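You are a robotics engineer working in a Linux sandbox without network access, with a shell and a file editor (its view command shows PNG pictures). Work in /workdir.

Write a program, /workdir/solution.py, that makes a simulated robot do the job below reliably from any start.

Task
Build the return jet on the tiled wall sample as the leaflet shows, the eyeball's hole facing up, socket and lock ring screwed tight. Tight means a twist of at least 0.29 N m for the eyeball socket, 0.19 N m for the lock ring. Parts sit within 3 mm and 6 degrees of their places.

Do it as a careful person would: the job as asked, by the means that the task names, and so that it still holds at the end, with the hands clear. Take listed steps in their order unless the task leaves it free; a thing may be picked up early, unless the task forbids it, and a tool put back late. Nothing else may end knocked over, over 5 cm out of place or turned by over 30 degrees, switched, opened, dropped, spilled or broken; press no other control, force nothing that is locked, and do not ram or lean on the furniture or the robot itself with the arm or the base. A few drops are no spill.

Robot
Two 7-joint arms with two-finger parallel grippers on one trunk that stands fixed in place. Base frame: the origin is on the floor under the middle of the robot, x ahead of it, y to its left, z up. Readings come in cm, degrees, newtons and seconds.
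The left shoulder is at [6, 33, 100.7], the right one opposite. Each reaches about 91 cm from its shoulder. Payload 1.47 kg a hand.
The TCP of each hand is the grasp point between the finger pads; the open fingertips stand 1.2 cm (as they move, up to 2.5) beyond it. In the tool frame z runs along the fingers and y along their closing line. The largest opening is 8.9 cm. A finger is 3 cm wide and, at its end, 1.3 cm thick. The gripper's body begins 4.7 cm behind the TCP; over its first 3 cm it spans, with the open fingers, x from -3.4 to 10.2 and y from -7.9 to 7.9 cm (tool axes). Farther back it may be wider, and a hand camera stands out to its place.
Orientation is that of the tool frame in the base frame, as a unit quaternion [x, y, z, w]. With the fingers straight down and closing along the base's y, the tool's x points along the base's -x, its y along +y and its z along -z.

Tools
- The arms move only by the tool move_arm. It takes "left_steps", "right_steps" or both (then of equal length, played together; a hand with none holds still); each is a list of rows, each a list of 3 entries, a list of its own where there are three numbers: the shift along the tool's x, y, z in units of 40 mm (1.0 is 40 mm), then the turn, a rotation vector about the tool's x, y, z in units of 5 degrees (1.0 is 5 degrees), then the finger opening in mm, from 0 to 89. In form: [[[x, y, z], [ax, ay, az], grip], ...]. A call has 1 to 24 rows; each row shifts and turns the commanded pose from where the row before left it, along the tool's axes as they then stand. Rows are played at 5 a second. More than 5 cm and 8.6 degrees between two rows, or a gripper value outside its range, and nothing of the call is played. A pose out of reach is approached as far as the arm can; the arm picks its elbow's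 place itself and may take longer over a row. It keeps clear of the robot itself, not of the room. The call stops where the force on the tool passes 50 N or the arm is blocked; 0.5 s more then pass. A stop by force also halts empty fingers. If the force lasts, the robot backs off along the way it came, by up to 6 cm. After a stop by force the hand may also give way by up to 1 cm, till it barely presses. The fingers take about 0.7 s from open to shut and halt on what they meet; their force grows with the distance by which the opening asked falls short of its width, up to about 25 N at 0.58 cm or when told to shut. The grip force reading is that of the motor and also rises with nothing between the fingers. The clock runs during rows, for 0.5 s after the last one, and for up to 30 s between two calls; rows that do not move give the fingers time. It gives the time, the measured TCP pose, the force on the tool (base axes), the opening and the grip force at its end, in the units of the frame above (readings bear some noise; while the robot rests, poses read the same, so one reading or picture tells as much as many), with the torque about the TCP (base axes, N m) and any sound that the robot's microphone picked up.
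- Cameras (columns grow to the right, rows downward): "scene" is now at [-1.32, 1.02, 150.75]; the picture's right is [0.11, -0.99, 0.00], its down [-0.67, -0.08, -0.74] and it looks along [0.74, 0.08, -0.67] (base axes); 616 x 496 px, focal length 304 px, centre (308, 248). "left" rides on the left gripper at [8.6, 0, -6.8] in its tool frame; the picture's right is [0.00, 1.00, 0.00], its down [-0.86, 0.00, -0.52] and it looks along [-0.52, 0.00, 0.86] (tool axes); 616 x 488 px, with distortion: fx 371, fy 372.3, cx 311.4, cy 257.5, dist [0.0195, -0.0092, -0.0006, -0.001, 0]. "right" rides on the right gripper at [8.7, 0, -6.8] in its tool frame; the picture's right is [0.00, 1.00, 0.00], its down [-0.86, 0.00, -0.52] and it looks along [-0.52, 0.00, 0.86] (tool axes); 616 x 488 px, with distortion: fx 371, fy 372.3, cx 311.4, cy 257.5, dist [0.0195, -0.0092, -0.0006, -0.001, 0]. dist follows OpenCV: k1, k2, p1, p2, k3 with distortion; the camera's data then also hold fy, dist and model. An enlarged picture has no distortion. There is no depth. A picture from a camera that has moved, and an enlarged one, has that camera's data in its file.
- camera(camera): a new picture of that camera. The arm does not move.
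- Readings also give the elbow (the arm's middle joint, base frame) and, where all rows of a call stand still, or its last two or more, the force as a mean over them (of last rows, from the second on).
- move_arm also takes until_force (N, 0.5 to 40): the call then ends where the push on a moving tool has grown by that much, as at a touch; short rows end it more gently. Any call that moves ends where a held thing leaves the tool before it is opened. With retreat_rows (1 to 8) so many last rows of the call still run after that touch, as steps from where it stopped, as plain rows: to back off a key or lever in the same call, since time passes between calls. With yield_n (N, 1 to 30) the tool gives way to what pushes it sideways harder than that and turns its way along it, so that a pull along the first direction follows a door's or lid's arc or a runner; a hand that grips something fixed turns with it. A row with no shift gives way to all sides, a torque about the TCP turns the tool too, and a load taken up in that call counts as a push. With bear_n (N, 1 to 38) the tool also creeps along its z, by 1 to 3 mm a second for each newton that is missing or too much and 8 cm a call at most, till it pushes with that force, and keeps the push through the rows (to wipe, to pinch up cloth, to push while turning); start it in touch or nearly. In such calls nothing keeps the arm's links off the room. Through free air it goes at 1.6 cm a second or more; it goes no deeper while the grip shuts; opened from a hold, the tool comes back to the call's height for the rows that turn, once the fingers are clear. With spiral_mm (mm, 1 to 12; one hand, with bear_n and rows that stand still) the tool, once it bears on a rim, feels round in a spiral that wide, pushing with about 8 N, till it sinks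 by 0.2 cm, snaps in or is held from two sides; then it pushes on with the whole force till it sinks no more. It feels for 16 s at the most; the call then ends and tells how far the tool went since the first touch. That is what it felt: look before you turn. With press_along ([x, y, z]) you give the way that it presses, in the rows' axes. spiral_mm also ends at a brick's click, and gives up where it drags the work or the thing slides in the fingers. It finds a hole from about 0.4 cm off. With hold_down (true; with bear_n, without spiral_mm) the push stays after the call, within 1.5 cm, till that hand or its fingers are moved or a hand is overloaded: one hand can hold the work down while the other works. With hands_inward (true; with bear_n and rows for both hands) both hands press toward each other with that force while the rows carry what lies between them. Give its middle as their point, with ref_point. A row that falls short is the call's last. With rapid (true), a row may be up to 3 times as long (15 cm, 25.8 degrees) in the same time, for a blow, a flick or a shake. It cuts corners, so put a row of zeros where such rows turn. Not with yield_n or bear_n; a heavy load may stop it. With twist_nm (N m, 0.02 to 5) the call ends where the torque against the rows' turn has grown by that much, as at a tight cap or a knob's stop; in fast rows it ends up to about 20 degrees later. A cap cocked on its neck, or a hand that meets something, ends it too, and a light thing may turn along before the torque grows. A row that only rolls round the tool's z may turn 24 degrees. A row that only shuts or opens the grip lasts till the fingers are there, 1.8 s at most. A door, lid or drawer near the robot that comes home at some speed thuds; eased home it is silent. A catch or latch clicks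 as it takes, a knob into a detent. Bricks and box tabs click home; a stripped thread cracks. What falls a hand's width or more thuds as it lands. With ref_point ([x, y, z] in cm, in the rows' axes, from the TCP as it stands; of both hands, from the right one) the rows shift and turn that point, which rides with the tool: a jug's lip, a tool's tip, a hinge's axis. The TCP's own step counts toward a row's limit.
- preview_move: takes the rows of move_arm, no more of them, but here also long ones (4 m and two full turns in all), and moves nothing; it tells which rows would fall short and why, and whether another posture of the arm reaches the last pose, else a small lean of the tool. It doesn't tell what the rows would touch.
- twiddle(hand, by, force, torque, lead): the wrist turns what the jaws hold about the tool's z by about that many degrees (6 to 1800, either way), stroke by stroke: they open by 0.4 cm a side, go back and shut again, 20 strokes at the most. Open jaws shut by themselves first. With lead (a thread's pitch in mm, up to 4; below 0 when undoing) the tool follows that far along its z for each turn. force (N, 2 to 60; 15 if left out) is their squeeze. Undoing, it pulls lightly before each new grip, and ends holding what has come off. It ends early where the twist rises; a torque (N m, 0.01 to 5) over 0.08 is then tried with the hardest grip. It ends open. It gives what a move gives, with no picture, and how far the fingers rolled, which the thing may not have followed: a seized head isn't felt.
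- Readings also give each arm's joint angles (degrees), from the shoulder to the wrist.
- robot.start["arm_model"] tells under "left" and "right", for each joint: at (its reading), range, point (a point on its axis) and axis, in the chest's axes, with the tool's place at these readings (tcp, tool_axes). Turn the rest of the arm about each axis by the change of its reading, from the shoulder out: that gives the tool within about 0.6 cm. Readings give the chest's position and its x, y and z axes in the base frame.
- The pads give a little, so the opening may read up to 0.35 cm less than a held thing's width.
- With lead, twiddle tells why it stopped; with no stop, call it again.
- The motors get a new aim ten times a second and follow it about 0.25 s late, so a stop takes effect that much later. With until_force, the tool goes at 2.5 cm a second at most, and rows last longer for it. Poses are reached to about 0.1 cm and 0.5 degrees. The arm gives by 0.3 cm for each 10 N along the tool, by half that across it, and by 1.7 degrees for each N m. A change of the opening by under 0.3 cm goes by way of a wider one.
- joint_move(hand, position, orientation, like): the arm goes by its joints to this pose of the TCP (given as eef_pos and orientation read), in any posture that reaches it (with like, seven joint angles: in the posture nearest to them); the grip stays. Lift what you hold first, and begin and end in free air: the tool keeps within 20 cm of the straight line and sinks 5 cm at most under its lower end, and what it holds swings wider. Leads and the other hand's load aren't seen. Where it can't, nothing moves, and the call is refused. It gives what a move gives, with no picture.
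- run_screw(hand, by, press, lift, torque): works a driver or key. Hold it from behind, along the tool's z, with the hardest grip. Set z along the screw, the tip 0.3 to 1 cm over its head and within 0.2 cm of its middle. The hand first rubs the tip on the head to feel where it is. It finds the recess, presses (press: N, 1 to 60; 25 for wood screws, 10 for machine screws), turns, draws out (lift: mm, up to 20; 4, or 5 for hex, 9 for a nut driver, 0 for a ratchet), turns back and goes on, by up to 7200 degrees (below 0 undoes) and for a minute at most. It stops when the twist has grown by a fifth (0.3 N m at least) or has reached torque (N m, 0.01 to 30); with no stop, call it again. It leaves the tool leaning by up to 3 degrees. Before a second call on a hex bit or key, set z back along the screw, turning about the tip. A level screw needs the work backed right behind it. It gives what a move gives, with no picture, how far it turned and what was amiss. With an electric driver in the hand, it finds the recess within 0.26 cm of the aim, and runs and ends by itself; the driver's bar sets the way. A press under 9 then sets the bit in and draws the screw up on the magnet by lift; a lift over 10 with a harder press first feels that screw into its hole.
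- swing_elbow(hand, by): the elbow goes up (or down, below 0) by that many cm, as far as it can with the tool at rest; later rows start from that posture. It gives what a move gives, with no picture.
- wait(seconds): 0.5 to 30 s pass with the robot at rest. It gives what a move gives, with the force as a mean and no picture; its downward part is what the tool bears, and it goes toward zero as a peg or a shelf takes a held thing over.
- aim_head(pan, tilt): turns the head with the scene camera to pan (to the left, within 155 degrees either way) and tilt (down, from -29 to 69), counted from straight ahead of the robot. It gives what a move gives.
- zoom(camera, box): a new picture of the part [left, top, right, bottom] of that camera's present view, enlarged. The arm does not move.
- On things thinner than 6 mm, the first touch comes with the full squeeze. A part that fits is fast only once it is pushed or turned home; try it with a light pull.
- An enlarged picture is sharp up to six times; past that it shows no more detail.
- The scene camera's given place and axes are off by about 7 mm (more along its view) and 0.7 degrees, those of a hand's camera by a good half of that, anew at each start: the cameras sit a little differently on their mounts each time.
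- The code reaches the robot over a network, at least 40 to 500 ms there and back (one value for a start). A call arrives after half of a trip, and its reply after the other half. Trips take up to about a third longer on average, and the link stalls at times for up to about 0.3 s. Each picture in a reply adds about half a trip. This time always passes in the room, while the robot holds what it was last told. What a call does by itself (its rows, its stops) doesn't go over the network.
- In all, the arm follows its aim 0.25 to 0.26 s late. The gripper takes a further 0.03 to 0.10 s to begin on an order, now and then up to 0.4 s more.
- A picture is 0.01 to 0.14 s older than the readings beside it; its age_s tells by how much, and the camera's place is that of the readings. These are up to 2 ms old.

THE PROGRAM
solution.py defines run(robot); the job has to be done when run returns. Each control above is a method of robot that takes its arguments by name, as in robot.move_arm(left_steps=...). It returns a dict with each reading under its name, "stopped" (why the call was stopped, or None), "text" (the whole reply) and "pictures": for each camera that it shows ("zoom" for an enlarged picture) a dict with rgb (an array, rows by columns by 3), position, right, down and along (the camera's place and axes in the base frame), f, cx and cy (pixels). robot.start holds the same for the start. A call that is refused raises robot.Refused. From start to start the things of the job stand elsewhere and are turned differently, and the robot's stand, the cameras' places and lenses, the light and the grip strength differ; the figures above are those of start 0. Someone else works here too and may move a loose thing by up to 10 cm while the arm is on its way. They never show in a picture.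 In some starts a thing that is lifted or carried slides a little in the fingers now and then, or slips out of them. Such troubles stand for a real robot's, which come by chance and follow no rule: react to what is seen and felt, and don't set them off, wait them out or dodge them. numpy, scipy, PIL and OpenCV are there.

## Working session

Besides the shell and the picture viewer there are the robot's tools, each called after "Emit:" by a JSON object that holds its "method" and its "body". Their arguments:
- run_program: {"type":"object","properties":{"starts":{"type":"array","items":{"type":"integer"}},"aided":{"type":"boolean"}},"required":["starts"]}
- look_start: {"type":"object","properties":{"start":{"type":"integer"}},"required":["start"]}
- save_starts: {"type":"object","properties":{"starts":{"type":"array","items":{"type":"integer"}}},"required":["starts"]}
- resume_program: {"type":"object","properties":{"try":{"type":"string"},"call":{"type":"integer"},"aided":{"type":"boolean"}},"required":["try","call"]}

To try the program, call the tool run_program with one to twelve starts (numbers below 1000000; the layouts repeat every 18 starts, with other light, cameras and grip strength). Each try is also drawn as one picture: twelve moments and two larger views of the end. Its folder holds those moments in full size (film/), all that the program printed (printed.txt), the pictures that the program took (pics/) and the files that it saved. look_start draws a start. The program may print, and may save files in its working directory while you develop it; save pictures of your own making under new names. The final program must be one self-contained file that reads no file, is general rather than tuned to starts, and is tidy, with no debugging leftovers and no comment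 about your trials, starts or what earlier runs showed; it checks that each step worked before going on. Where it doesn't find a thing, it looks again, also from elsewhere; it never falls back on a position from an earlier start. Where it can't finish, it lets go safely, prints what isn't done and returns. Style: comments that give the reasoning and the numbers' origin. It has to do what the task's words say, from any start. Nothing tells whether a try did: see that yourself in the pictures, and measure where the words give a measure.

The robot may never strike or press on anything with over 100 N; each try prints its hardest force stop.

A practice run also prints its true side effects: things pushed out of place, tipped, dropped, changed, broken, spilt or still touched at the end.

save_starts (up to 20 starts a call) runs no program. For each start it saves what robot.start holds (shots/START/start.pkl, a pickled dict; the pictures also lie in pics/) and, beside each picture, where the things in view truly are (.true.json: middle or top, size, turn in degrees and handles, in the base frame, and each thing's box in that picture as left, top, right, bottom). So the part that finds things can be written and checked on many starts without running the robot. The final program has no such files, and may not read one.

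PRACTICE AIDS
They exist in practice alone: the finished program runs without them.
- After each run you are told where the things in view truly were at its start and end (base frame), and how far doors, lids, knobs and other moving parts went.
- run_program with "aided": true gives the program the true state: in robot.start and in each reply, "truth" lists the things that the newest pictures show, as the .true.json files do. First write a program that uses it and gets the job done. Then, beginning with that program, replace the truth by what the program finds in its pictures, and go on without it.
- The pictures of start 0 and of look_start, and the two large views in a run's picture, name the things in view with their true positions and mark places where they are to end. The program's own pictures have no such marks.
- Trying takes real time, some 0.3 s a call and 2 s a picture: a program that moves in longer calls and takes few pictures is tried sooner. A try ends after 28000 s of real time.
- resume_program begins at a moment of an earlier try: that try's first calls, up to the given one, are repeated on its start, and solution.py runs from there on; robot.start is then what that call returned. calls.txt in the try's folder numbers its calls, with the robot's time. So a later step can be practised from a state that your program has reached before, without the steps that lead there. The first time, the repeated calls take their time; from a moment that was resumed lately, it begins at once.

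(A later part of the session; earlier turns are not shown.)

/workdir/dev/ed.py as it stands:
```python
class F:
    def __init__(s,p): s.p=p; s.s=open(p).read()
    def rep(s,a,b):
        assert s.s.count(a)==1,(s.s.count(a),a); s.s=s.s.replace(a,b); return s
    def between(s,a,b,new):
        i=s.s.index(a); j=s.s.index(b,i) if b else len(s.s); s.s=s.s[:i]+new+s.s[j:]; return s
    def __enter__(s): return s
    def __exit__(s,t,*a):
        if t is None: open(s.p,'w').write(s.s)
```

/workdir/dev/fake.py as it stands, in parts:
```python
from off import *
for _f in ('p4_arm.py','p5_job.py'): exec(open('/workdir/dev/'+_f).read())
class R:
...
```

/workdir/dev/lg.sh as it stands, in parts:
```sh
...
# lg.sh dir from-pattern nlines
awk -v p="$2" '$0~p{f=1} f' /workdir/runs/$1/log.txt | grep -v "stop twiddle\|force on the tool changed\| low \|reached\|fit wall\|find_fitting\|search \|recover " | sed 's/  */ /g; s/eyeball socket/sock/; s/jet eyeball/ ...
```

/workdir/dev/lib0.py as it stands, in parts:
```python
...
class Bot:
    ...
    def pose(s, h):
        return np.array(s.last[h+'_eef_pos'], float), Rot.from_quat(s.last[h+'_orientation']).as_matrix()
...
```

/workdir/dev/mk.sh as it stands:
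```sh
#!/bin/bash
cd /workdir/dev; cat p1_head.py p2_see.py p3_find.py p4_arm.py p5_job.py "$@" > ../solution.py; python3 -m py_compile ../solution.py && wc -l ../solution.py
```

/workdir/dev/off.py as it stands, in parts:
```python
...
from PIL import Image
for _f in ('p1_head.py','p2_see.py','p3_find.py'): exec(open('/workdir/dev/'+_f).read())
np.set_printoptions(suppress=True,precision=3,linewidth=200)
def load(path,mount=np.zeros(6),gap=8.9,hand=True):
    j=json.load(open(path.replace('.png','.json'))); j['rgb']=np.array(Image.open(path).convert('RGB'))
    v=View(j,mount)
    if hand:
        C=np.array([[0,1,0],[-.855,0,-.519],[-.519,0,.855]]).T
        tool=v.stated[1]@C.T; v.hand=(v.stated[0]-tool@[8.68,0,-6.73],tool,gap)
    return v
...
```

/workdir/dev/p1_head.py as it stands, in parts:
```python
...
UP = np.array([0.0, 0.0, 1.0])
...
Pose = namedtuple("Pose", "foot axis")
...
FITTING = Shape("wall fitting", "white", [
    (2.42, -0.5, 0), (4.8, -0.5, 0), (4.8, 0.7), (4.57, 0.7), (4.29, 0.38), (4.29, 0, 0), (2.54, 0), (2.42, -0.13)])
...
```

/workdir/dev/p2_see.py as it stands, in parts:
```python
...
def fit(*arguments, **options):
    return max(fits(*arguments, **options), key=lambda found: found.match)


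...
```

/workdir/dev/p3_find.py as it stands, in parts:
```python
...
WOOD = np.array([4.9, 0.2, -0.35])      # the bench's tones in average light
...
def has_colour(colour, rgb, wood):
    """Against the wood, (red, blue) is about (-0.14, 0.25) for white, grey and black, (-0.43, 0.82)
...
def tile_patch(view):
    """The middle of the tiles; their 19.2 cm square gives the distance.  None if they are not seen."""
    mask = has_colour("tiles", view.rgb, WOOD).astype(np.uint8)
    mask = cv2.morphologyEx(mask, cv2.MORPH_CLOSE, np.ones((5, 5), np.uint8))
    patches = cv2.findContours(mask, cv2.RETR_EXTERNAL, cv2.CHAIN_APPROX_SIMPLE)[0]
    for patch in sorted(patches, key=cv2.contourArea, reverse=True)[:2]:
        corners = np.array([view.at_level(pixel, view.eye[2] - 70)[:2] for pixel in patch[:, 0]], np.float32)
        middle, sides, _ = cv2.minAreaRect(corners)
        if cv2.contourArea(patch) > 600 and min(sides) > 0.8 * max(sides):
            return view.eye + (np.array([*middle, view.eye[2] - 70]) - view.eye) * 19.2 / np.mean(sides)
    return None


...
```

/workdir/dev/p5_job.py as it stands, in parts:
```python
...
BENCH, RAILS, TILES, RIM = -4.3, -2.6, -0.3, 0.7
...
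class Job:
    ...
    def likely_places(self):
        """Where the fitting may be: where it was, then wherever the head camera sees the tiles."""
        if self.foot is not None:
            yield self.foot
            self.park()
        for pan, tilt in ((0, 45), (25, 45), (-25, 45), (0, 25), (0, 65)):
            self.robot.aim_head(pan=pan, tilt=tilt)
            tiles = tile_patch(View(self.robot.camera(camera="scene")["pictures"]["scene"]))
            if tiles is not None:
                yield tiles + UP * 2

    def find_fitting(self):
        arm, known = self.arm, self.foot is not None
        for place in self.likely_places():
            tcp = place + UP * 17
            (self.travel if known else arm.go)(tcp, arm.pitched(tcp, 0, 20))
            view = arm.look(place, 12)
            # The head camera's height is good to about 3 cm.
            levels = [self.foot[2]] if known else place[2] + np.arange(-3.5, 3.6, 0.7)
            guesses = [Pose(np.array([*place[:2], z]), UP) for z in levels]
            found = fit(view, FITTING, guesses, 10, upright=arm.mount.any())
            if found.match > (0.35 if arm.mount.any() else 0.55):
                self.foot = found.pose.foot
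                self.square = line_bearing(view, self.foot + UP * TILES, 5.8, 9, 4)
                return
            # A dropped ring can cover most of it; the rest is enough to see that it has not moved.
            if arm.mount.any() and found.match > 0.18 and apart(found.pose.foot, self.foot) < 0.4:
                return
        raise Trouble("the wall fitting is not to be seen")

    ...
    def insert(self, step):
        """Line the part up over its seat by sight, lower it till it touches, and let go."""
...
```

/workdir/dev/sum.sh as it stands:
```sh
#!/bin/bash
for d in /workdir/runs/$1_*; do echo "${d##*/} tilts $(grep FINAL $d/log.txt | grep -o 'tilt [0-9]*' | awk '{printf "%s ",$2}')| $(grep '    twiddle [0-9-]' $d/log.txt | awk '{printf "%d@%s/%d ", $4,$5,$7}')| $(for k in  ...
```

```bash
cd /workdir/dev; cat > /tmp/e.py <<'EOF'
import sys; sys.path.insert(0,'/workdir/dev')
from ed import F
with F('p3_find.py') as f:
    f.rep('''    mask = has_colour("tiles", view.rgb, WOOD).astype(np.uint8)
    mask = cv2''','''    # The median takes out the blue lettering on the sample's front; the closing bridges the grout.
    mask = cv2.medianBlur(has_colour("tiles", view.rgb, WOOD).astype(np.uint8), 5)
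    mask = cv2''')
with F('p5_job.py') as f:
    f.rep("yield tiles + UP * 2","yield tiles - UP * TILES")
    f.rep("tcp = place + UP * 17","tcp = place + UP * (17 if known else 19)")
    f.rep('''            # The head camera's height is good to about 3 cm.
''','''            # The head camera's height is good to about 3 cm; twice that is searched.
''')
    f.rep("np.arange(-3.5, 3.6, 0.7)","np.arange(-6.3, 6.4, 0.7)")
EOF
python3 /tmp/e.py; sed -i 's/tcp = place + UP \* (17 if known else 19)/tcp = place + UP * 18/' p5_job.py; grep -n "UP \* 18" -B3 -A12 p5_job.py; cat > t13.py <<'EOF'
exec(open('/workdir/dev/off.py').read())
for d in sorted(glob.glob('/workdir/runs/03[01]*')):
    v=load(sorted(glob.glob(d+'/pics/*_zoom.png'))[0]); o=[]
    for dz in (-3,0,3):
        place=np.array([65.5,0,78.3])+dz*np.array([-0.9,0.3,1])
        f=fit(v,FITTING,[Pose(np.array([*place[:2],z]),UP) for z in place[2]+np.arange(-6.3,6.4,0.7)],10); o+=[f.match,f.pose.foot[2]]
    print(d[-11:],np.round(o,2))
EOF
python3 t13.py
```

```text
140-    def find_fitting(self):
141-        arm, known = self.arm, self.foot is not None
142-        for place in self.likely_places():
143:            tcp = place + UP * 18
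144-            (self.travel if known else arm.go)(tcp, arm.pitched(tcp, 0, 20))
145-            view = arm.look(place, 12)
146-            # The head camera's height is good to about 3 cm; twice that is searched.
147-            levels = [self.foot[2]] if known else place[2] + np.arange(-6.3, 6.4, 0.7)
148-            guesses = [Pose(np.array([*place[:2], z]), UP) for z in levels]
149-            found = fit(view, FITTING, guesses, 10, upright=arm.mount.any())
150-            if found.match > (0.35 if arm.mount.any() else 0.55):
151-                self.foot = found.pose.foot
152-                self.square = line_bearing(view, self.foot + UP * TILES, 5.8, 9, 4)
153-                return
154-            # A dropped ring can cover most of it; the rest is enough to see that it has not moved.
155-            if arm.mount.any() and found.match > 0.18 and apart(found.pose.foot, self.foot) < 0.4:
030_start13 [ 0.91 78.13  0.91 78.13  0.91 78.13]
030_start37 [ 0.91 78.92  0.92 78.92  0.91 78.92]
030_start38 [ 0.88 78.03  0.88 78.03  0.88 78.03]
/030_start4 [ 0.69 78.16  0.89 78.22  0.89 78.22]
/030_start6 [ 0.71 78.18  0.91 78.22  0.91 78.22]
/030_start9 [ 0.92 78.56  0.92 78.56  0.92 78.56]
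031_start42 [ 0.83 77.28  0.83 77.28  0.83 77.28]
031_start43 [ 0.69 78.21  0.9  78.35  0.9  78.35]
031_start44 [ 0.91 78.16  0.91 78.16  0.91 78.16]
031_start45 [ 0.85 77.8   0.85 77.81  0.85 77.8 ]
031_start46 [ 0.82 79.05  0.82 79.05  0.82 79.05]
031_start47 [ 0.87 78.49  0.86 78.49  0.86 78.49]
031_start48 [ 0.89 78.61  0.89 78.61  0.89 78.61]
031_start49 [ 0.89 79.06  0.9  79.06  0.89 79.06]
031_start50 [ 0.86 78.83  0.86 78.83  0.86 78.83]
031_start51 [ 0.9  77.95  0.9  77.94  0.9  77.94]
031_start52 [ 0.88 78.18  0.88 78.18  0.88 78.18]
031_start53 [ 0.68 77.44  0.9  77.48  0.9  77.48]
```

```bash
cd /workdir/dev; cat > /tmp/e.py <<'EOF'
import sys; sys.path.insert(0,'/workdir/dev')
from ed import F
with F('p5_job.py') as f:
    f.rep("        arm, known = self.arm, self.foot is not None\n","        arm, measured = self.arm, any(either.mount.any() for either in self.arms)\n")
    f.rep("(self.travel if known else arm.go)(tcp","(arm.go if self.foot is None else self.travel)(tcp")
    f.rep("[self.foot[2]] if known else","[self.foot[2]] if measured else")
EOF
python3 /tmp/e.py; ./mk.sh dbg.py
```

```text
1457 ../solution.py
```

Emit:
{"method": "run_program", "body": {"starts": [1044,55,56,57,58,59,60,61,62,63,64,54], "aided": true}}

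```text
start 1044: the program ran to its end; ended at 488 s after 217 calls; force stops 0; side effects: none; picture: runs/035_start1044/film.png
truly, at the start (base frame, cm): rubber gasket middle [61.4, 23.7, 75.9], turned -72.0 degrees; face ring middle [82.7, 23.5, 74.5], turned -96.0 degrees; jet eyeball middle [66.1, -15.9, 75.4], turned -114.0 degrees; eyeball socket middle [62.7, -24.5, 76.2], turned -103.0 degrees; lock ring middle [74.3, -15.3, 75.1], turned -94.0 degrees; gasket rest middle [61.4, 23.7, 74.8], turned -72.0 degrees; tiled wall sample middle [65.5, 0.0, 76.5], turned -90.0 degrees
truly, at the end (base frame, cm): rubber gasket middle [65.5, -0.1, 78.5], turned -90.0 degrees; face ring middle [65.5, 0.0, 79.2], turned -119.0 degrees; jet eyeball middle [65.5, 0.0, 81.9], turned -103.0 degrees; eyeball socket middle [65.5, 0.0, 79.6], turned 54.0 degrees; lock ring middle [65.5, 0.0, 82.0], turned 172.0 degrees; gasket rest middle [61.4, 23.7, 74.8], turned -72.0 degrees
The rubber gasket is in place.
The face ring is in place.
The eyeball socket is in place and holds 0.45 N m.
The jet eyeball is in place.
The lock ring is in place and holds 0.34 N m.
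The eyeball's hole faces up, 0.1 degrees off.

start 55: the program ran to its end; ended at 689 s after 286 calls; force stops 0; side effects: none; picture: runs/035_start55/film.png
truly, at the start (base frame, cm): rubber gasket middle [62.1, 22.7, 75.9], turned -83.0 degrees; face ring middle [81.8, 17.8, 74.5], turned -95.0 degrees; jet eyeball middle [66.4, -16.9, 75.4], turned -62.0 degrees; eyeball socket middle [58.3, -20.9, 76.2], turned -89.0 degrees; lock ring middle [77.2, -24.7, 75.1], turned -90.0 degrees; gasket rest middle [62.1, 22.7, 74.8], turned -83.0 degrees; tiled wall sample middle [65.5, 0.0, 76.5], turned -90.0 degrees
truly, at the end (base frame, cm): rubber gasket middle [65.5, 0.0, 78.5], turned -101.0 degrees; face ring middle [65.4, -0.1, 79.2], turned -113.0 degrees; jet eyeball middle [65.4, 0.0, 82.0], turned -47.0 degrees; eyeball socket middle [65.4, 0.0, 79.6], turned 78.0 degrees; lock ring middle [65.4, 0.0, 82.0], turned -81.0 degrees; gasket rest middle [62.0, 22.7, 74.8], turned -83.0 degrees
The rubber gasket is in place.
The face ring is in place.
Looking again: the eyeball socket is not where it was.
Looking again: a move stopped in row 2 (right hand): the held thing left the tool.
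The eyeball socket is in place and holds 0.45 N m.
The jet eyeball is in place.
The lock ring is in place and holds 0.34 N m.
The eyeball's hole faces up, 0.5 degrees off.

start 56: the program ran to its end; ended at 542 s after 252 calls; force stops 0; side effects: none; picture: runs/035_start56/film.png
truly, at the start (base frame, cm): rubber gasket middle [58.7, 25.7, 75.9], turned -96.0 degrees; face ring middle [73.8, 25.9, 74.5], turned -121.0 degrees; jet eyeball middle [70.1, -22.0, 75.4], turned -99.0 degrees; eyeball socket middle [61.9, -23.1, 76.2], turned -113.0 degrees; lock ring middle [81.6, -22.0, 75.1], turned -84.0 degrees; tiled wall sample middle [65.5, 0.0, 76.5], turned -90.0 degrees; gasket rest middle [58.7, 25.7, 74.8], turned -96.0 degrees
truly, at the end (base frame, cm): rubber gasket middle [65.5, -0.1, 78.5], turned -117.0 degrees; face ring middle [65.5, 0.0, 79.2], turned -144.0 degrees; jet eyeball middle [65.5, 0.0, 81.9], turned -78.0 degrees; eyeball socket middle [65.5, 0.0, 79.6], turned 41.0 degrees; lock ring middle [65.5, 0.0, 82.0], turned -80.0 degrees; gasket rest middle [58.7, 25.7, 74.8], turned -96.0 degrees
The rubber gasket is in place.
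The face ring is in place.
The eyeball socket is in place and holds 0.45 N m.
The jet eyeball is in place.
The lock ring is in place and holds 0.34 N m.
The eyeball's hole faces up, 1.2 degrees off.

start 57: the program ran to its end; ended at 516 s after 220 calls; force stops 0; side effects: none; picture: runs/035_start57/film.png
truly, at the start (base frame, cm): rubber gasket middle [63.0, 27.0, 75.9], turned -94.0 degrees; face ring middle [80.1, 22.4, 74.5], turned -71.0 degrees; jet eyeball middle [69.1, -16.7, 75.4], turned -60.0 degrees; eyeball socket middle [56.5, -20.4, 76.2], turned -113.0 degrees; lock ring middle [68.4, -27.9, 75.1], turned -69.0 degrees; gasket rest middle [63.0, 27.0, 74.8], turned -94.0 degrees; tiled wall sample middle [65.5, 0.0, 76.5], turned -90.0 degrees
truly, at the end (base frame, cm): rubber gasket middle [65.5, 0.1, 78.5], turned -117.0 degrees; face ring middle [65.5, -0.1, 79.2], turned -91.0 degrees; jet eyeball middle [65.5, 0.0, 81.9], turned -48.0 degrees; eyeball socket middle [65.5, 0.0, 79.6], turned 42.0 degrees; lock ring middle [65.5, 0.0, 82.0], turned -75.0 degrees; gasket rest middle [63.0, 27.0, 74.8], turned -94.0 degrees
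The rubber gasket is in place.
The face ring is in place.
The eyeball socket is in place and holds 0.45 N m.
The jet eyeball is in place.
The lock ring is in place and holds 0.34 N m.
The eyeball's hole faces up, 0.4 degrees off.

start 58: the program ran to its end; ended at 602 s after 253 calls; force stops 0; side effects: none; picture: runs/035_start58/film.png
truly, at the start (base frame, cm): rubber gasket middle [62.6, 25.8, 75.9], turned -92.0 degrees; face ring middle [75.6, 23.6, 74.5], turned -96.0 degrees; jet eyeball middle [72.7, -18.3, 75.4], turned -77.0 degrees; eyeball socket middle [60.4, -18.3, 76.2], turned -127.0 degrees; lock ring middle [89.8, -14.6, 75.1], turned -92.0 degrees; gasket rest middle [62.6, 25.8, 74.8], turned -92.0 degrees; tiled wall sample middle [65.5, 0.0, 76.5], turned -90.0 degrees
truly, at the end (base frame, cm): rubber gasket middle [65.6, 0.1, 78.5], turned -114.0 degrees; face ring middle [65.5, 0.0, 79.2], turned -117.0 degrees; jet eyeball middle [65.5, 0.0, 81.9], turned -62.0 degrees; eyeball socket middle [65.5, 0.0, 79.6], turned 21.0 degrees; lock ring middle [65.5, 0.0, 82.0], turned -108.0 degrees; gasket rest middle [62.6, 25.8, 74.8], turned -92.0 degrees
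The rubber gasket is in place.
The face ring is in place.
The eyeball socket is in place and holds 0.45 N m.
The jet eyeball is in place.
The lock ring is in place and holds 0.34 N m.
The eyeball's hole faces up, 0.4 degrees off.

start 59: the program ran to its end; ended at 563 s after 238 calls; force stops 0; side effects: none; picture: runs/035_start59/film.png
truly, at the start (base frame, cm): rubber gasket middle [59.5, 25.6, 75.9], turned -87.0 degrees; face ring middle [77.1, 24.9, 74.5], turned -67.0 degrees; jet eyeball middle [67.1, -20.2, 75.4], turned -124.0 degrees; eyeball socket middle [57.8, -18.0, 76.2], turned -120.0 degrees; lock ring middle [79.0, -25.3, 75.1], turned -100.0 degrees; gasket rest middle [59.5, 25.6, 74.8], turned -87.0 degrees; tiled wall sample middle [65.5, 0.0, 76.5], turned -90.0 degrees
truly, at the end (base frame, cm): rubber gasket middle [65.6, 0.0, 78.5], turned -110.0 degrees; face ring middle [65.5, 0.0, 79.2], turned -91.0 degrees; jet eyeball middle [65.5, 0.0, 81.9], turned -116.0 degrees; eyeball socket middle [65.5, 0.0, 79.6], turned 17.0 degrees; lock ring middle [65.5, 0.0, 82.0], turned -105.0 degrees; gasket rest middle [59.5, 25.6, 74.8], turned -87.0 degrees
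The rubber gasket is in place.
The face ring is in place.
The eyeball socket is in place and holds 0.45 N m.
The jet eyeball is in place.
The lock ring is in place and holds 0.34 N m.
The eyeball's hole faces up, 0.2 degrees off.

start 60: the program ran to its end; ended at 511 s after 238 calls; force stops 0; side effects: none; picture: runs/035_start60/film.png
truly, at the start (base frame, cm): rubber gasket middle [58.1, 18.7, 75.9], turned -88.0 degrees; face ring middle [81.9, 19.8, 74.5], turned -106.0 degrees; jet eyeball middle [69.7, -15.0, 75.4], turned -103.0 degrees; eyeball socket middle [59.8, -18.7, 76.2], turned -81.0 degrees; lock ring middle [69.8, -28.0, 75.1], turned -56.0 degrees; gasket rest middle [58.1, 18.7, 74.8], turned -88.0 degrees; tiled wall sample middle [65.5, 0.0, 76.5], turned -90.0 degrees
truly, at the end (base frame, cm): rubber gasket middle [65.6, 0.1, 78.5], turned -101.0 degrees; face ring middle [65.5, 0.0, 79.2], turned -136.0 degrees; jet eyeball middle [65.5, 0.0, 81.9], turned -91.0 degrees; eyeball socket middle [65.5, 0.0, 79.6], turned 67.0 degrees; lock ring middle [65.5, 0.0, 82.0], turned -130.0 degrees; gasket rest middle [58.1, 18.7, 74.8], turned -88.0 degrees
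The rubber gasket is in place.
Looking again: the face ring is not where it was.
The face ring is in place.
The eyeball socket is in place and holds 0.45 N m.
The jet eyeball is in place.
The lock ring is in place and holds 0.34 N m.
The eyeball's hole faces up, 0.7 degrees off.

start 61: the program ran to its end; ended at 581 s after 234 calls; force stops 0; side effects: none; picture: runs/035_start61/film.png
truly, at the start (base frame, cm): rubber gasket middle [58.6, 20.0, 75.9], turned -114.0 degrees; face ring middle [71.1, 24.8, 74.5], turned -86.0 degrees; jet eyeball middle [73.0, -15.7, 75.4], turned -84.0 degrees; eyeball socket middle [57.8, -22.1, 76.2], turned -103.0 degrees; lock ring middle [74.2, -24.5, 75.1], turned -125.0 degrees; gasket rest middle [58.6, 20.0, 74.8], turned -114.0 degrees
truly, at the end (base frame, cm): rubber gasket middle [65.4, 0.0, 78.5], turned -129.0 degrees; face ring middle [65.5, 0.1, 79.2], turned -102.0 degrees; jet eyeball middle [65.5, 0.0, 82.0], turned -71.0 degrees; eyeball socket middle [65.5, 0.0, 79.6], turned 51.0 degrees; lock ring middle [65.5, 0.0, 82.0], turned 86.0 degrees; gasket rest middle [58.6, 20.0, 74.8], turned -114.0 degrees
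The rubber gasket is in place.
Looking again: the face ring is not where it was.
The face ring is in place.
The eyeball socket is in place and holds 0.45 N m.
The jet eyeball is in place.
The lock ring is in place and holds 0.34 N m.
The eyeball's hole faces up, 1.9 degrees off.

start 62: the program ran to its end; ended at 486 s after 215 calls; force stops 0; side effects: none; picture: runs/035_start62/film.png
truly, at the start (base frame, cm): rubber gasket middle [56.4, 22.3, 75.9], turned -87.0 degrees; face ring middle [74.6, 25.2, 74.5], turned -96.0 degrees; jet eyeball middle [65.8, -17.7, 75.4], turned -109.0 degrees; eyeball socket middle [56.7, -17.8, 76.2], turned -90.0 degrees; lock ring middle [69.9, -28.2, 75.1], turned -114.0 degrees; tiled wall sample middle [65.5, 0.0, 76.5], turned -90.0 degrees; gasket rest middle [56.4, 22.3, 74.8], turned -87.0 degrees
truly, at the end (base frame, cm): rubber gasket middle [65.4, 0.0, 78.5], turned -104.0 degrees; face ring middle [65.5, -0.2, 79.2], turned -119.0 degrees; jet eyeball middle [65.5, -0.1, 81.9], turned -99.0 degrees; eyeball socket middle [65.5, -0.1, 79.6], turned 56.0 degrees; lock ring middle [65.5, -0.1, 82.0], turned -128.0 degrees; gasket rest middle [56.4, 22.3, 74.8], turned -87.0 degrees
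The rubber gasket is in place.
The face ring is in place.
The eyeball socket is in place and holds 0.45 N m.
The jet eyeball is in place.
The lock ring is in place and holds 0.34 N m.
The eyeball's hole faces up, 0.4 degrees off.

start 63: the program ran to its end; ended at 612 s after 249 calls; force stops 0; side effects: none; picture: runs/035_start63/film.png
truly, at the start (base frame, cm): rubber gasket middle [57.0, 19.3, 75.9], turned -102.0 degrees; face ring middle [73.6, 23.8, 74.5], turned -128.0 degrees; jet eyeball middle [70.9, -23.5, 75.4], turned -63.0 degrees; eyeball socket middle [62.0, -21.5, 76.2], turned -117.0 degrees; lock ring middle [80.5, -17.1, 75.1], turned -78.0 degrees; gasket rest middle [57.0, 19.3, 74.8], turned -102.0 degrees; tiled wall sample middle [65.5, 0.0, 76.5], turned -90.0 degrees
truly, at the end (base frame, cm): rubber gasket middle [65.5, -0.1, 78.5], turned -117.0 degrees; face ring middle [65.5, -0.1, 79.2], turned -150.0 degrees; jet eyeball middle [65.5, -0.1, 81.9], turned -54.0 degrees; eyeball socket middle [65.5, -0.1, 79.6], turned 36.0 degrees; lock ring middle [65.5, -0.1, 82.0], turned -85.0 degrees; gasket rest middle [57.0, 19.2, 74.8], turned -102.0 degrees
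The rubber gasket is in place.
The face ring is in place.
The eyeball socket is in place and holds 0.45 N m.
The jet eyeball is in place.
The lock ring is in place and holds 0.34 N m.
The eyeball's hole faces up, 0.2 degrees off.

start 64: the program ran to its end; ended at 569 s after 274 calls; force stops 0; side effects: none; picture: runs/035_start64/film.png
truly, at the start (base frame, cm): rubber gasket middle [63.6, 21.1, 75.9], turned -53.0 degrees; face ring middle [76.9, 20.2, 74.5], turned -95.0 degrees; jet eyeball middle [69.4, -24.2, 75.4], turned -102.0 degrees; eyeball socket middle [57.2, -20.9, 76.2], turned -122.0 degrees; lock ring middle [77.4, -22.7, 75.1], turned -76.0 degrees; gasket rest middle [63.6, 21.1, 74.8], turned -53.0 degrees; tiled wall sample middle [65.5, 0.0, 76.5], turned -90.0 degrees
truly, at the end (base frame, cm): rubber gasket middle [65.4, -0.1, 78.5], turned -70.0 degrees; face ring middle [65.5, -0.1, 79.2], turned -113.0 degrees; jet eyeball middle [65.5, -0.1, 81.9], turned -86.0 degrees; eyeball socket middle [65.5, -0.1, 79.6], turned 27.0 degrees; lock ring middle [65.5, -0.1, 82.0], turned -80.0 degrees; gasket rest middle [63.6, 21.1, 74.8], turned -53.0 degrees
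The rubber gasket is in place.
The face ring is in place.
The eyeball socket is in place and holds 0.45 N m.
The jet eyeball is in place.
The lock ring is in place and holds 0.34 N m.
The eyeball's hole faces up, 0.3 degrees off.

start 54: the program ran to its end; ended at 540 s after 248 calls; force stops 0; side effects: none; picture: runs/035_start54/film.png
truly, at the start (base frame, cm): rubber gasket middle [61.4, 23.7, 75.9], turned -72.0 degrees; face ring middle [82.7, 23.5, 74.5], turned -96.0 degrees; jet eyeball middle [66.1, -15.9, 75.4], turned -114.0 degrees; eyeball socket middle [62.7, -24.5, 76.2], turned -103.0 degrees; lock ring middle [74.3, -15.3, 75.1], turned -94.0 degrees; tiled wall sample middle [65.5, 0.0, 76.5], turned -90.0 degrees; gasket rest middle [61.4, 23.7, 74.8], turned -72.0 degrees
truly, at the end (base frame, cm): rubber gasket middle [65.5, 0.1, 78.5], turned -91.0 degrees; face ring middle [65.5, 0.0, 79.2], turned -117.0 degrees; jet eyeball middle [65.5, 0.0, 81.9], turned -103.0 degrees; eyeball socket middle [65.5, 0.0, 79.6], turned 54.0 degrees; lock ring middle [65.5, 0.0, 82.0], turned -125.0 degrees; gasket rest middle [61.4, 23.7, 74.8], turned -72.0 degrees
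The rubber gasket is in place.
The face ring is in place.
The eyeball socket is in place and holds 0.45 N m.
The jet eyeball is in place.
Looking again: the fingers close to 0.0 cm on the lock ring.
The lock ring is in place and holds 0.34 N m.
The eyeball's hole faces up, 0.3 degrees off.
```

```bash
cd /workdir/dev; ./sum.sh 035 | cut -c1-170; grep -B7 -A22 "TROUBLE the fingers" ../runs/035_start54/log.txt | grep -v " low \|wall fitting" | sed 's/  */ /g; s/foot z [0-9.]*//; s/z\[[^]]*\]//' | cut -c1-120 | head -22; for d in ../runs/031_* ../runs/035_*; do grep -B1 " set_down" $d/log.txt | grep -v "^--" | sed 's/  */ /g' | tr '\n' ' ' | sed "s|^\(.\)|${d##*/} \1|; s/\$/\n/" | grep .; done
```

```text
035_start1044 tilts 0 0 0 0 0 | 894@0.1/773 50@0.45/1 50@0.45/1 787@0.1/541 50@0.34/2 50@0.34/1 | 0 0 1 0 
035_start54 tilts 0 0 0 0 0 | 892@0.1/773 50@0.45/1 50@0.45/1 774@0.1/593 50@0.34/2 50@0.34/0 | 0 0 1 1 
035_start55 tilts 0 0 0 0 0 | 976@0.1/773 50@0.45/0 50@0.45/0 796@0.1/541 50@0.34/1 50@0.34/1 | 1 0 1 1 
035_start56 tilts 0 0 0 1 0 | 997@0.1/774 50@0.45/10 50@0.45/1 50@0.45/1 492@0.1/284 50@0.34/2 50@0.34/2 | 1 0 1 0 
035_start57 tilts 0 0 0 0 0 | 1032@0.1/767 50@0.45/1 50@0.45/1 825@0.1/541 50@0.34/11 50@0.34/1 50@0.34/2 | 0 0 1 0 
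035_start58 tilts 0 0 0 0 0 | 1004@0.1/774 50@0.45/10 50@0.45/1 50@0.45/1 912@0.1/583 50@0.34/2 50@0.34/2 | 1 0 1 0 
035_start59 tilts 0 0 0 0 0 | 923@0.1/773 50@0.45/1 50@0.45/1 763@0.1/541 50@0.34/17 50@0.34/2 50@0.34/1 | 1 0 1 1 
035_start60 tilts 0 0 0 1 0 | 988@0.1/781 50@0.45/10 50@0.45/1 50@0.45/1 812@0.1/541 50@0.34/2 50@0.34/1 | 0 0 1 0 
035_start61 tilts 0 0 0 2 0 | 915@0.1/774 50@0.45/1 50@0.45/1 792@0.1/541 50@0.34/2 50@0.34/2 | 0 0 1 0 
035_start62 tilts 0 0 0 0 0 | 936@0.1/774 50@0.45/1 50@0.45/1 775@0.1/541 50@0.34/2 50@0.34/1 | 0 0 1 0 
035_start63 tilts 0 0 0 0 0 | 1021@0.1/773 50@0.45/1 50@0.45/1 882@0.1/541 50@0.34/2 50@0.34/1 | 1 0 1 1 
035_start64 tilts 0 0 0 0 0 | 992@0.1/732 384@0.1/41 50@0.45/1 50@0.45/1 919@0.1/541 50@0.34/2 50@0.34/1 | 1 0 1 1 
 184 369.3 approach lock ring right
 184 369.3 grip [ 74.37 -15.36 76.45] roll -80 lean 0.0 room 0.79
 188 379.8 fit lock ring n1 0.89 mid [ 73.71 -15.71 75.08]  tilt 0.8 TRUE [73.2, -16.0, 75.1]  tilt 0
 188 379.8 pick lock ring right
 188 379.8 grip [ 73.71 -15.67 76.48] roll -80 lean 0.0 room 1.47
 191 385.6 reached [-0.11 -0.1 -0.02]
 192 387.1 !! TROUBLE the fingers close to 0.0 cm on the lock ring
 192 387.1 recover lock ring right
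 193 388.5 find_fitting right
 198 397.4 search lock ring right
 198 397.4 survey right
 202 400.4 fit lock ring n1 0.95 mid [ 67.18 -19.97 75.02]  tilt 0.3 TRUE [67.2, -20.0, 75.1]  tilt 0
 202 400.4 fit lock ring n1 0.53 mid [ 67.16 -19.99 74.47]  tilt 174.2 TRUE [67.2, -20.0, 75.1]  tilt 0
 202 400.4 approach lock ring right
 202 400.4 grip [ 67.2 -19.96 76.48] roll -0 lean 0.0 room 2.41
 205 405.6 fit lock ring n1 0.92 mid [ 67.15 -19.95 75.08]  tilt 0.5 TRUE [67.2, -20.0, 75.1]  tilt 0
 205 405.6 fit lock ring n1 0.45 mid [ 67.31 -19.91 74.88]  tilt 175.6 TRUE [67.2, -20.0, 75.1]  tilt 0
 205 405.6 pick lock ring right
 205 405.6 grip [ 67.18 -19.94 76.48] roll 0 lean 0.0 room 2.39
 210 413.5 reached [-0.08 0.19 -0.1 ]
 213 417.9 fit lock ring n1 0.81 mid [ 67.03 -19.81 81.14]  tilt 0.4 TRUE [67.1, -19.8, 81.2]  tilt 0
 213 417.9 held [-0.04 0. 2.43] skew 0.4 gap 5.77
031_start45  271 556.8 held [-1.5 0.03 2.48] skew 31.0 gap 5.76  271 556.8 set_down lock ring right 
031_start46  181 403.5 held [-1.55 -0.02 2.45] skew 31.0 gap 5.72  181 403.5 set_down lock ring right 
031_start47  193 428.0 held [-1.65 0.01 2.39] skew 31.1 gap 5.72  193 428.0 set_down lock ring right 
031_start49  129 214.8 fit wall fitting n1 0.84 mid [65.54 0.02 78.65] foot z 78.30 tilt 0.0   129 214.8 set_down eyeball socket right  214 436.0 held [-1.4 0.07 2.32] skew 31.0 gap 5.75  214 436.0 set_down lock ring right 
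035_start55  230 519.2 held [-1.51 -0.03 2.44] skew 31.0 gap 5.78  230 519.2 set_down lock ring right 
035_start56  183 380.9 held [-1.51 0.04 2.49] skew 31.2 gap 5.72  183 380.9 set_down lock ring right 
035_start58  199 437.5 held [-1.63 -0. 2.32] skew 45.5 gap 5.70  199 437.5 set_down lock ring right 
035_start59  187 403.8 held [-1.43 0.05 2.23] skew 31.4 gap 5.73  187 403.8 set_down lock ring right 
035_start63  194 448.3 held [-1.53 -0.02 2.33] skew 30.4 gap 5.64  194 448.3 set_down lock ring right 
035_start64  217 419.2 held [-1.47 0.01 2.39] skew 30.7 gap 5.74  217 419.2 set_down lock ring right 
```

Emit:
{"method": "run_program", "body": {"starts": [65,66,67,68,69,70,71,500002,71234,33333,8128,424242], "aided": true}}

```text
start 65: the program ran to its end; ended at 544 s after 236 calls; force stops 0; side effects: none; picture: runs/036_start65/film.png
truly, at the start (base frame, cm): rubber gasket middle [58.1, 23.8, 75.9], turned -61.0 degrees; face ring middle [81.8, 20.2, 74.5], turned -78.0 degrees; jet eyeball middle [69.9, -19.7, 75.4], turned -87.0 degrees; eyeball socket middle [57.7, -23.5, 76.2], turned -63.0 degrees; lock ring middle [76.9, -23.1, 75.1], turned -94.0 degrees; scaled impeller middle [57.0, 82.0, 77.5], turned -90.0 degrees; scrap tray middle [70.5, 78.0, 75.7], turned -90.0 degrees
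truly, at the end (base frame, cm): rubber gasket middle [65.5, 0.0, 78.5], turned -80.0 degrees; face ring middle [65.5, 0.0, 79.2], turned -98.0 degrees; jet eyeball middle [65.4, 0.0, 81.9], turned -74.0 degrees; eyeball socket middle [65.4, 0.0, 79.6], turned 84.0 degrees; lock ring middle [65.4, 0.0, 82.0], turned -106.0 degrees; gasket rest middle [58.1, 23.8, 74.8], turned -61.0 degrees
The rubber gasket is in place.
The face ring is in place.
The eyeball socket is in place and holds 0.45 N m.
The jet eyeball is in place.
The lock ring is in place and holds 0.34 N m.
The eyeball's hole faces up, 1.7 degrees off.

start 66: the program ran to its end; ended at 534 s after 231 calls; force stops 0; side effects: none; picture: runs/036_start66/film.png
truly, at the start (base frame, cm): rubber gasket middle [60.3, 21.0, 75.9], turned -84.0 degrees; face ring middle [83.9, 23.1, 74.5], turned -100.0 degrees; jet eyeball middle [67.9, -17.3, 75.4], turned -56.0 degrees; eyeball socket middle [59.9, -21.2, 76.2], turned -78.0 degrees; lock ring middle [75.4, -23.6, 75.1], turned -80.0 degrees; gasket rest middle [60.3, 21.0, 74.8], turned -84.0 degrees; tiled wall sample middle [65.5, 0.0, 76.5], turned -90.0 degrees
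truly, at the end (base frame, cm): rubber gasket middle [65.5, 0.1, 78.5], turned -100.0 degrees; face ring middle [65.5, 0.0, 79.2], turned -122.0 degrees; jet eyeball middle [65.5, 0.0, 81.9], turned -44.0 degrees; eyeball socket middle [65.5, 0.0, 79.6], turned 74.0 degrees; lock ring middle [65.5, 0.0, 82.0], turned 119.0 degrees; gasket rest middle [60.3, 21.0, 74.8], turned -84.0 degrees
The rubber gasket is in place.
The face ring is in place.
The eyeball socket is in place and holds 0.45 N m.
The jet eyeball is in place.
The lock ring is in place and holds 0.34 N m.
The eyeball's hole faces up, 0.3 degrees off.

start 67: the program ran to its end; ended at 739 s after 333 calls; force stops 0; side effects: none; picture: runs/036_start67/film.png
truly, at the start (base frame, cm): rubber gasket middle [63.4, 20.0, 75.9], turned -94.0 degrees; face ring middle [75.8, 26.5, 74.5], turned -102.0 degrees; jet eyeball middle [70.1, -25.7, 75.4], turned -100.0 degrees; eyeball socket middle [54.0, -18.4, 76.2], turned -108.0 degrees; lock ring middle [80.2, -20.6, 75.1], turned -88.0 degrees; gasket rest middle [63.4, 20.0, 74.8], turned -94.0 degrees; tiled wall sample middle [65.5, 0.0, 76.5], turned -90.0 degrees
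truly, at the end (base frame, cm): rubber gasket middle [65.5, -0.1, 78.5], turned -110.0 degrees; face ring middle [65.5, 0.0, 79.2], turned -125.0 degrees; jet eyeball middle [65.5, 0.0, 81.9], turned -74.0 degrees; eyeball socket middle [65.5, 0.0, 79.6], turned 178.0 degrees; lock ring middle [65.5, 0.0, 82.0], turned -88.0 degrees; gasket rest middle [63.4, 20.0, 74.8], turned -94.0 degrees
The rubber gasket is in place.
The face ring is in place.
Looking again: a move stopped in row 2 (right hand): the held thing left the tool.
Looking again: the eyeball socket is not where it was.
Looking again: the eyeball socket is not seen in the hand.
Looking again: a move stopped in row 1 (right hand): the held thing left the tool.
The eyeball socket is in place and holds 0.33 N m.
The jet eyeball is in place.
The lock ring is in place and holds 0.34 N m.
The eyeball's hole faces up, 1.0 degrees off.

start 68: the program ran to its end; ended at 551 s after 219 calls; force stops 0; side effects: none; picture: runs/036_start68/film.png
truly, at the start (base frame, cm): rubber gasket middle [59.5, 19.7, 75.9], turned -118.0 degrees; face ring middle [77.9, 17.3, 74.5], turned -99.0 degrees; jet eyeball middle [63.5, -17.4, 75.4], turned -72.0 degrees; eyeball socket middle [54.1, -17.5, 76.2], turned -87.0 degrees; lock ring middle [71.2, -27.4, 75.1], turned -100.0 degrees; gasket rest middle [59.5, 19.7, 74.8], turned -118.0 degrees; tiled wall sample middle [65.5, 0.0, 76.5], turned -90.0 degrees
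truly, at the end (base frame, cm): rubber gasket middle [65.4, 0.1, 78.5], turned -133.0 degrees; face ring middle [65.5, 0.0, 79.2], turned -118.0 degrees; jet eyeball middle [65.5, 0.0, 81.9], turned -52.0 degrees; eyeball socket middle [65.5, 0.0, 79.6], turned 61.0 degrees; lock ring middle [65.5, 0.0, 82.0], turned -108.0 degrees; gasket rest middle [59.5, 19.6, 74.8], turned -118.0 degrees
The rubber gasket is in place.
The face ring is in place.
The eyeball socket is in place and holds 0.45 N m.
The jet eyeball is in place.
The lock ring is in place and holds 0.34 N m.
The eyeball's hole faces up, 0.2 degrees off.

start 69: the program ran to its end; ended at 507 s after 206 calls; force stops 0; side effects: none; picture: runs/036_start69/film.png
truly, at the start (base frame, cm): rubber gasket middle [57.5, 19.3, 75.9], turned -92.0 degrees; face ring middle [76.8, 20.8, 74.5], turned -84.0 degrees; jet eyeball middle [67.0, -15.5, 75.4], turned -114.0 degrees; eyeball socket middle [56.8, -18.4, 76.2], turned -96.0 degrees; lock ring middle [73.6, -24.2, 75.1], turned -97.0 degrees; gasket rest middle [57.5, 19.3, 74.8], turned -92.0 degrees; tiled wall sample middle [65.5, 0.0, 76.5], turned -90.0 degrees
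truly, at the end (base frame, cm): rubber gasket middle [65.4, -0.1, 78.5], turned -107.0 degrees; face ring middle [65.5, -0.1, 79.2], turned -103.0 degrees; jet eyeball middle [65.5, 0.0, 81.9], turned -102.0 degrees; eyeball socket middle [65.5, 0.0, 79.6], turned 56.0 degrees; lock ring middle [65.5, 0.0, 82.0], turned 174.0 degrees; gasket rest middle [57.5, 19.3, 74.8], turned -92.0 degrees
The rubber gasket is in place.
The face ring is in place.
The eyeball socket is in place and holds 0.45 N m.
The jet eyeball is in place.
The lock ring is in place and holds 0.34 N m.
The eyeball's hole faces up, 1.1 degrees off.

start 70: the program ran to its end; ended at 484 s after 221 calls; force stops 0; side effects: none; picture: runs/036_start70/film.png
truly, at the start (base frame, cm): rubber gasket middle [60.6, 21.2, 75.9], turned -100.0 degrees; face ring middle [75.6, 27.7, 74.5], turned -85.0 degrees; jet eyeball middle [68.6, -17.7, 75.4], turned -114.0 degrees; eyeball socket middle [57.9, -17.6, 76.2], turned -100.0 degrees; lock ring middle [73.6, -25.8, 75.1], turned -83.0 degrees; gasket rest middle [60.6, 21.2, 74.8], turned -100.0 degrees; tiled wall sample middle [65.5, 0.0, 76.5], turned -90.0 degrees
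truly, at the end (base frame, cm): rubber gasket middle [65.6, 0.1, 78.5], turned -116.0 degrees; face ring middle [65.5, 0.0, 79.2], turned -109.0 degrees; jet eyeball middle [65.5, 0.0, 81.9], turned -100.0 degrees; eyeball socket middle [65.5, 0.0, 79.6], turned 50.0 degrees; lock ring middle [65.5, 0.0, 82.0], turned -178.0 degrees; gasket rest middle [60.6, 21.2, 74.8], turned -100.0 degrees
The rubber gasket is in place.
The face ring is in place.
The eyeball socket is in place and holds 0.45 N m.
The jet eyeball is in place.
The lock ring is in place and holds 0.34 N m.
The eyeball's hole faces up, 0.5 degrees off.

start 71: the program ran to its end; ended at 550 s after 262 calls; force stops 0; side effects: none; picture: runs/036_start71/film.png
truly, at the start (base frame, cm): rubber gasket middle [61.4, 23.4, 75.9], turned -95.0 degrees; face ring middle [74.7, 21.4, 74.5], turned -110.0 degrees; jet eyeball middle [67.3, -17.4, 75.4], turned -107.0 degrees; eyeball socket middle [53.7, -21.9, 76.2], turned -96.0 degrees; lock ring middle [71.4, -28.2, 75.1], turned -106.0 degrees; gasket rest middle [61.4, 23.4, 74.8], turned -95.0 degrees; tiled wall sample middle [65.5, 0.0, 76.5], turned -90.0 degrees
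truly, at the end (base frame, cm): rubber gasket middle [65.6, 0.0, 78.5], turned -114.0 degrees; face ring middle [65.5, 0.0, 79.2], turned -129.0 degrees; jet eyeball middle [65.5, 0.0, 81.9], turned -99.0 degrees; eyeball socket middle [65.5, 0.0, 79.6], turned 55.0 degrees; lock ring middle [65.5, 0.0, 82.0], turned -171.0 degrees; gasket rest middle [61.4, 23.4, 74.8], turned -95.0 degrees
The rubber gasket is in place.
The face ring is in place.
The eyeball socket is in place and holds 0.45 N m.
The jet eyeball is in place.
The lock ring is in place and holds 0.34 N m.
The eyeball's hole faces up, 0.8 degrees off.

start 500002: the program ran to its end; ended at 602 s after 279 calls; force stops 0; side effects: none; picture: runs/036_start500002/film.png
truly, at the start (base frame, cm): rubber gasket middle [60.6, 21.2, 75.9], turned -100.0 degrees; face ring middle [75.6, 27.7, 74.5], turned -85.0 degrees; jet eyeball middle [68.6, -17.7, 75.4], turned -114.0 degrees; eyeball socket middle [57.9, -17.6, 76.2], turned -100.0 degrees; lock ring middle [73.6, -25.8, 75.1], turned -83.0 degrees; gasket rest middle [60.6, 21.2, 74.8], turned -100.0 degrees; tiled wall sample middle [65.5, 0.0, 76.5], turned -90.0 degrees
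truly, at the end (base frame, cm): rubber gasket middle [64.9, -0.2, 78.5], turned -117.0 degrees; face ring middle [65.0, -0.1, 79.2], turned -110.0 degrees; jet eyeball middle [64.9, -0.1, 81.9], turned -99.0 degrees; eyeball socket middle [64.9, -0.1, 79.6], turned 129.0 degrees; lock ring middle [64.9, -0.1, 82.0], turned 127.0 degrees; gasket rest middle [60.6, 21.3, 74.8], turned -100.0 degrees
Looking again: the wall fitting is not where it was.
Looking again: the wall fitting is not where it was.
The rubber gasket is in place.
The face ring is in place.
Looking again: the wall fitting is not where it was.
The eyeball socket is in place and holds 0.45 N m.
The jet eyeball is in place.
The lock ring is in place and holds 0.34 N m.
The eyeball's hole faces up, 1.4 degrees off.

start 71234: the program ran to its end; ended at 533 s after 245 calls; force stops 0; side effects: none; picture: runs/036_start71234/film.png
truly, at the start (base frame, cm): rubber gasket middle [56.4, 22.3, 75.9], turned -87.0 degrees; face ring middle [74.6, 25.2, 74.5], turned -96.0 degrees; jet eyeball middle [65.8, -17.7, 75.4], turned -109.0 degrees; eyeball socket middle [56.7, -17.8, 76.2], turned -90.0 degrees; lock ring middle [69.9, -28.2, 75.1], turned -114.0 degrees; gasket rest middle [56.4, 22.3, 74.8], turned -87.0 degrees; tiled wall sample middle [65.5, 0.0, 76.5], turned -90.0 degrees
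truly, at the end (base frame, cm): rubber gasket middle [65.5, -0.1, 78.5], turned -103.0 degrees; face ring middle [65.6, 0.0, 79.2], turned -118.0 degrees; jet eyeball middle [65.5, 0.0, 81.9], turned -97.0 degrees; eyeball socket middle [65.5, 0.0, 79.6], turned 60.0 degrees; lock ring middle [65.5, 0.0, 82.0], turned -138.0 degrees; gasket rest middle [56.4, 22.3, 74.8], turned -87.0 degrees
The rubber gasket is in place.
The face ring is in place.
The eyeball socket is in place and holds 0.45 N m.
The jet eyeball is in place.
The lock ring is in place and holds 0.34 N m.
The eyeball's hole faces up, 0.2 degrees off.

start 33333: the program ran to its end; ended at 593 s after 248 calls; force stops 0; side effects: none; picture: runs/036_start33333/film.png
truly, at the start (base frame, cm): rubber gasket middle [57.5, 19.3, 75.9], turned -92.0 degrees; face ring middle [76.8, 20.8, 74.5], turned -84.0 degrees; jet eyeball middle [67.0, -15.5, 75.4], turned -114.0 degrees; eyeball socket middle [56.8, -18.4, 76.2], turned -96.0 degrees; lock ring middle [73.6, -24.2, 75.1], turned -97.0 degrees; tiled wall sample middle [65.5, 0.0, 76.5], turned -90.0 degrees; gasket rest middle [57.5, 19.3, 74.8], turned -92.0 degrees
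truly, at the end (base frame, cm): rubber gasket middle [65.5, -0.2, 78.5], turned -106.0 degrees; face ring middle [65.5, 0.0, 79.2], turned -113.0 degrees; jet eyeball middle [65.5, 0.0, 81.9], turned -97.0 degrees; eyeball socket middle [65.5, 0.0, 79.6], turned 61.0 degrees; lock ring middle [65.5, 0.0, 82.0], turned -5.0 degrees; gasket rest middle [57.5, 19.3, 74.8], turned -92.0 degrees
The rubber gasket is in place.
Looking again: the face ring is not where it was.
The face ring is in place.
The eyeball socket is in place and holds 0.33 N m.
The jet eyeball is in place.
The lock ring is in place and holds 0.34 N m.
The eyeball's hole faces up, 0.6 degrees off.

start 8128: the program ran to its end; ended at 582 s after 254 calls; force stops 0; side effects: none; picture: runs/036_start8128/film.png
truly, at the start (base frame, cm): rubber gasket middle [63.6, 21.1, 75.9], turned -53.0 degrees; face ring middle [76.9, 20.2, 74.5], turned -95.0 degrees; jet eyeball middle [69.4, -24.2, 75.4], turned -102.0 degrees; eyeball socket middle [57.2, -20.9, 76.2], turned -122.0 degrees; lock ring middle [77.4, -22.7, 75.1], turned -76.0 degrees; tiled wall sample middle [65.5, 0.0, 76.5], turned -90.0 degrees; gasket rest middle [63.6, 21.1, 74.8], turned -53.0 degrees
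truly, at the end (base frame, cm): rubber gasket middle [65.5, 0.0, 78.5], turned -70.0 degrees; face ring middle [65.6, 0.0, 79.2], turned -117.0 degrees; jet eyeball middle [65.5, 0.0, 81.9], turned -80.0 degrees; eyeball socket middle [65.5, 0.0, 79.6], turned 31.0 degrees; lock ring middle [65.5, 0.0, 82.0], turned -81.0 degrees; gasket rest middle [63.6, 21.0, 74.8], turned -53.0 degrees
The rubber gasket is in place.
The face ring is in place.
Looking again: a move stopped in row 1 (right hand): the force on the tool changed by as much as was asked.
The eyeball socket is in place and holds 0.45 N m.
The jet eyeball is in place.
The lock ring is in place and holds 0.34 N m.
The eyeball's hole faces up, 2.6 degrees off.

start 424242: the program ran to its end; ended at 500 s after 231 calls; force stops 0; side effects: none; picture: runs/036_start424242/film.png
truly, at the start (base frame, cm): rubber gasket middle [61.4, 23.7, 75.9], turned -72.0 degrees; face ring middle [82.7, 23.5, 74.5], turned -96.0 degrees; jet eyeball middle [66.1, -15.9, 75.4], turned -114.0 degrees; eyeball socket middle [62.7, -24.5, 76.2], turned -103.0 degrees; lock ring middle [74.3, -15.3, 75.1], turned -94.0 degrees; gasket rest middle [61.4, 23.7, 74.8], turned -72.0 degrees; tiled wall sample middle [65.5, 0.0, 76.5], turned -90.0 degrees
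truly, at the end (base frame, cm): rubber gasket middle [65.5, -0.1, 78.5], turned -91.0 degrees; face ring middle [65.4, -0.1, 79.2], turned -118.0 degrees; jet eyeball middle [65.4, 0.0, 81.9], turned -84.0 degrees; eyeball socket middle [65.4, 0.0, 79.6], turned 51.0 degrees; lock ring middle [65.4, 0.0, 82.0], turned 166.0 degrees; gasket rest middle [61.4, 23.7, 74.8], turned -72.0 degrees
The rubber gasket is in place.
The face ring is in place.
The eyeball socket is in place and holds 0.45 N m.
Looking again: the jet eyeball is not where it was.
The jet eyeball is in place.
The lock ring is in place and holds 0.34 N m.
The eyeball's hole faces up, 0.2 degrees off.
```

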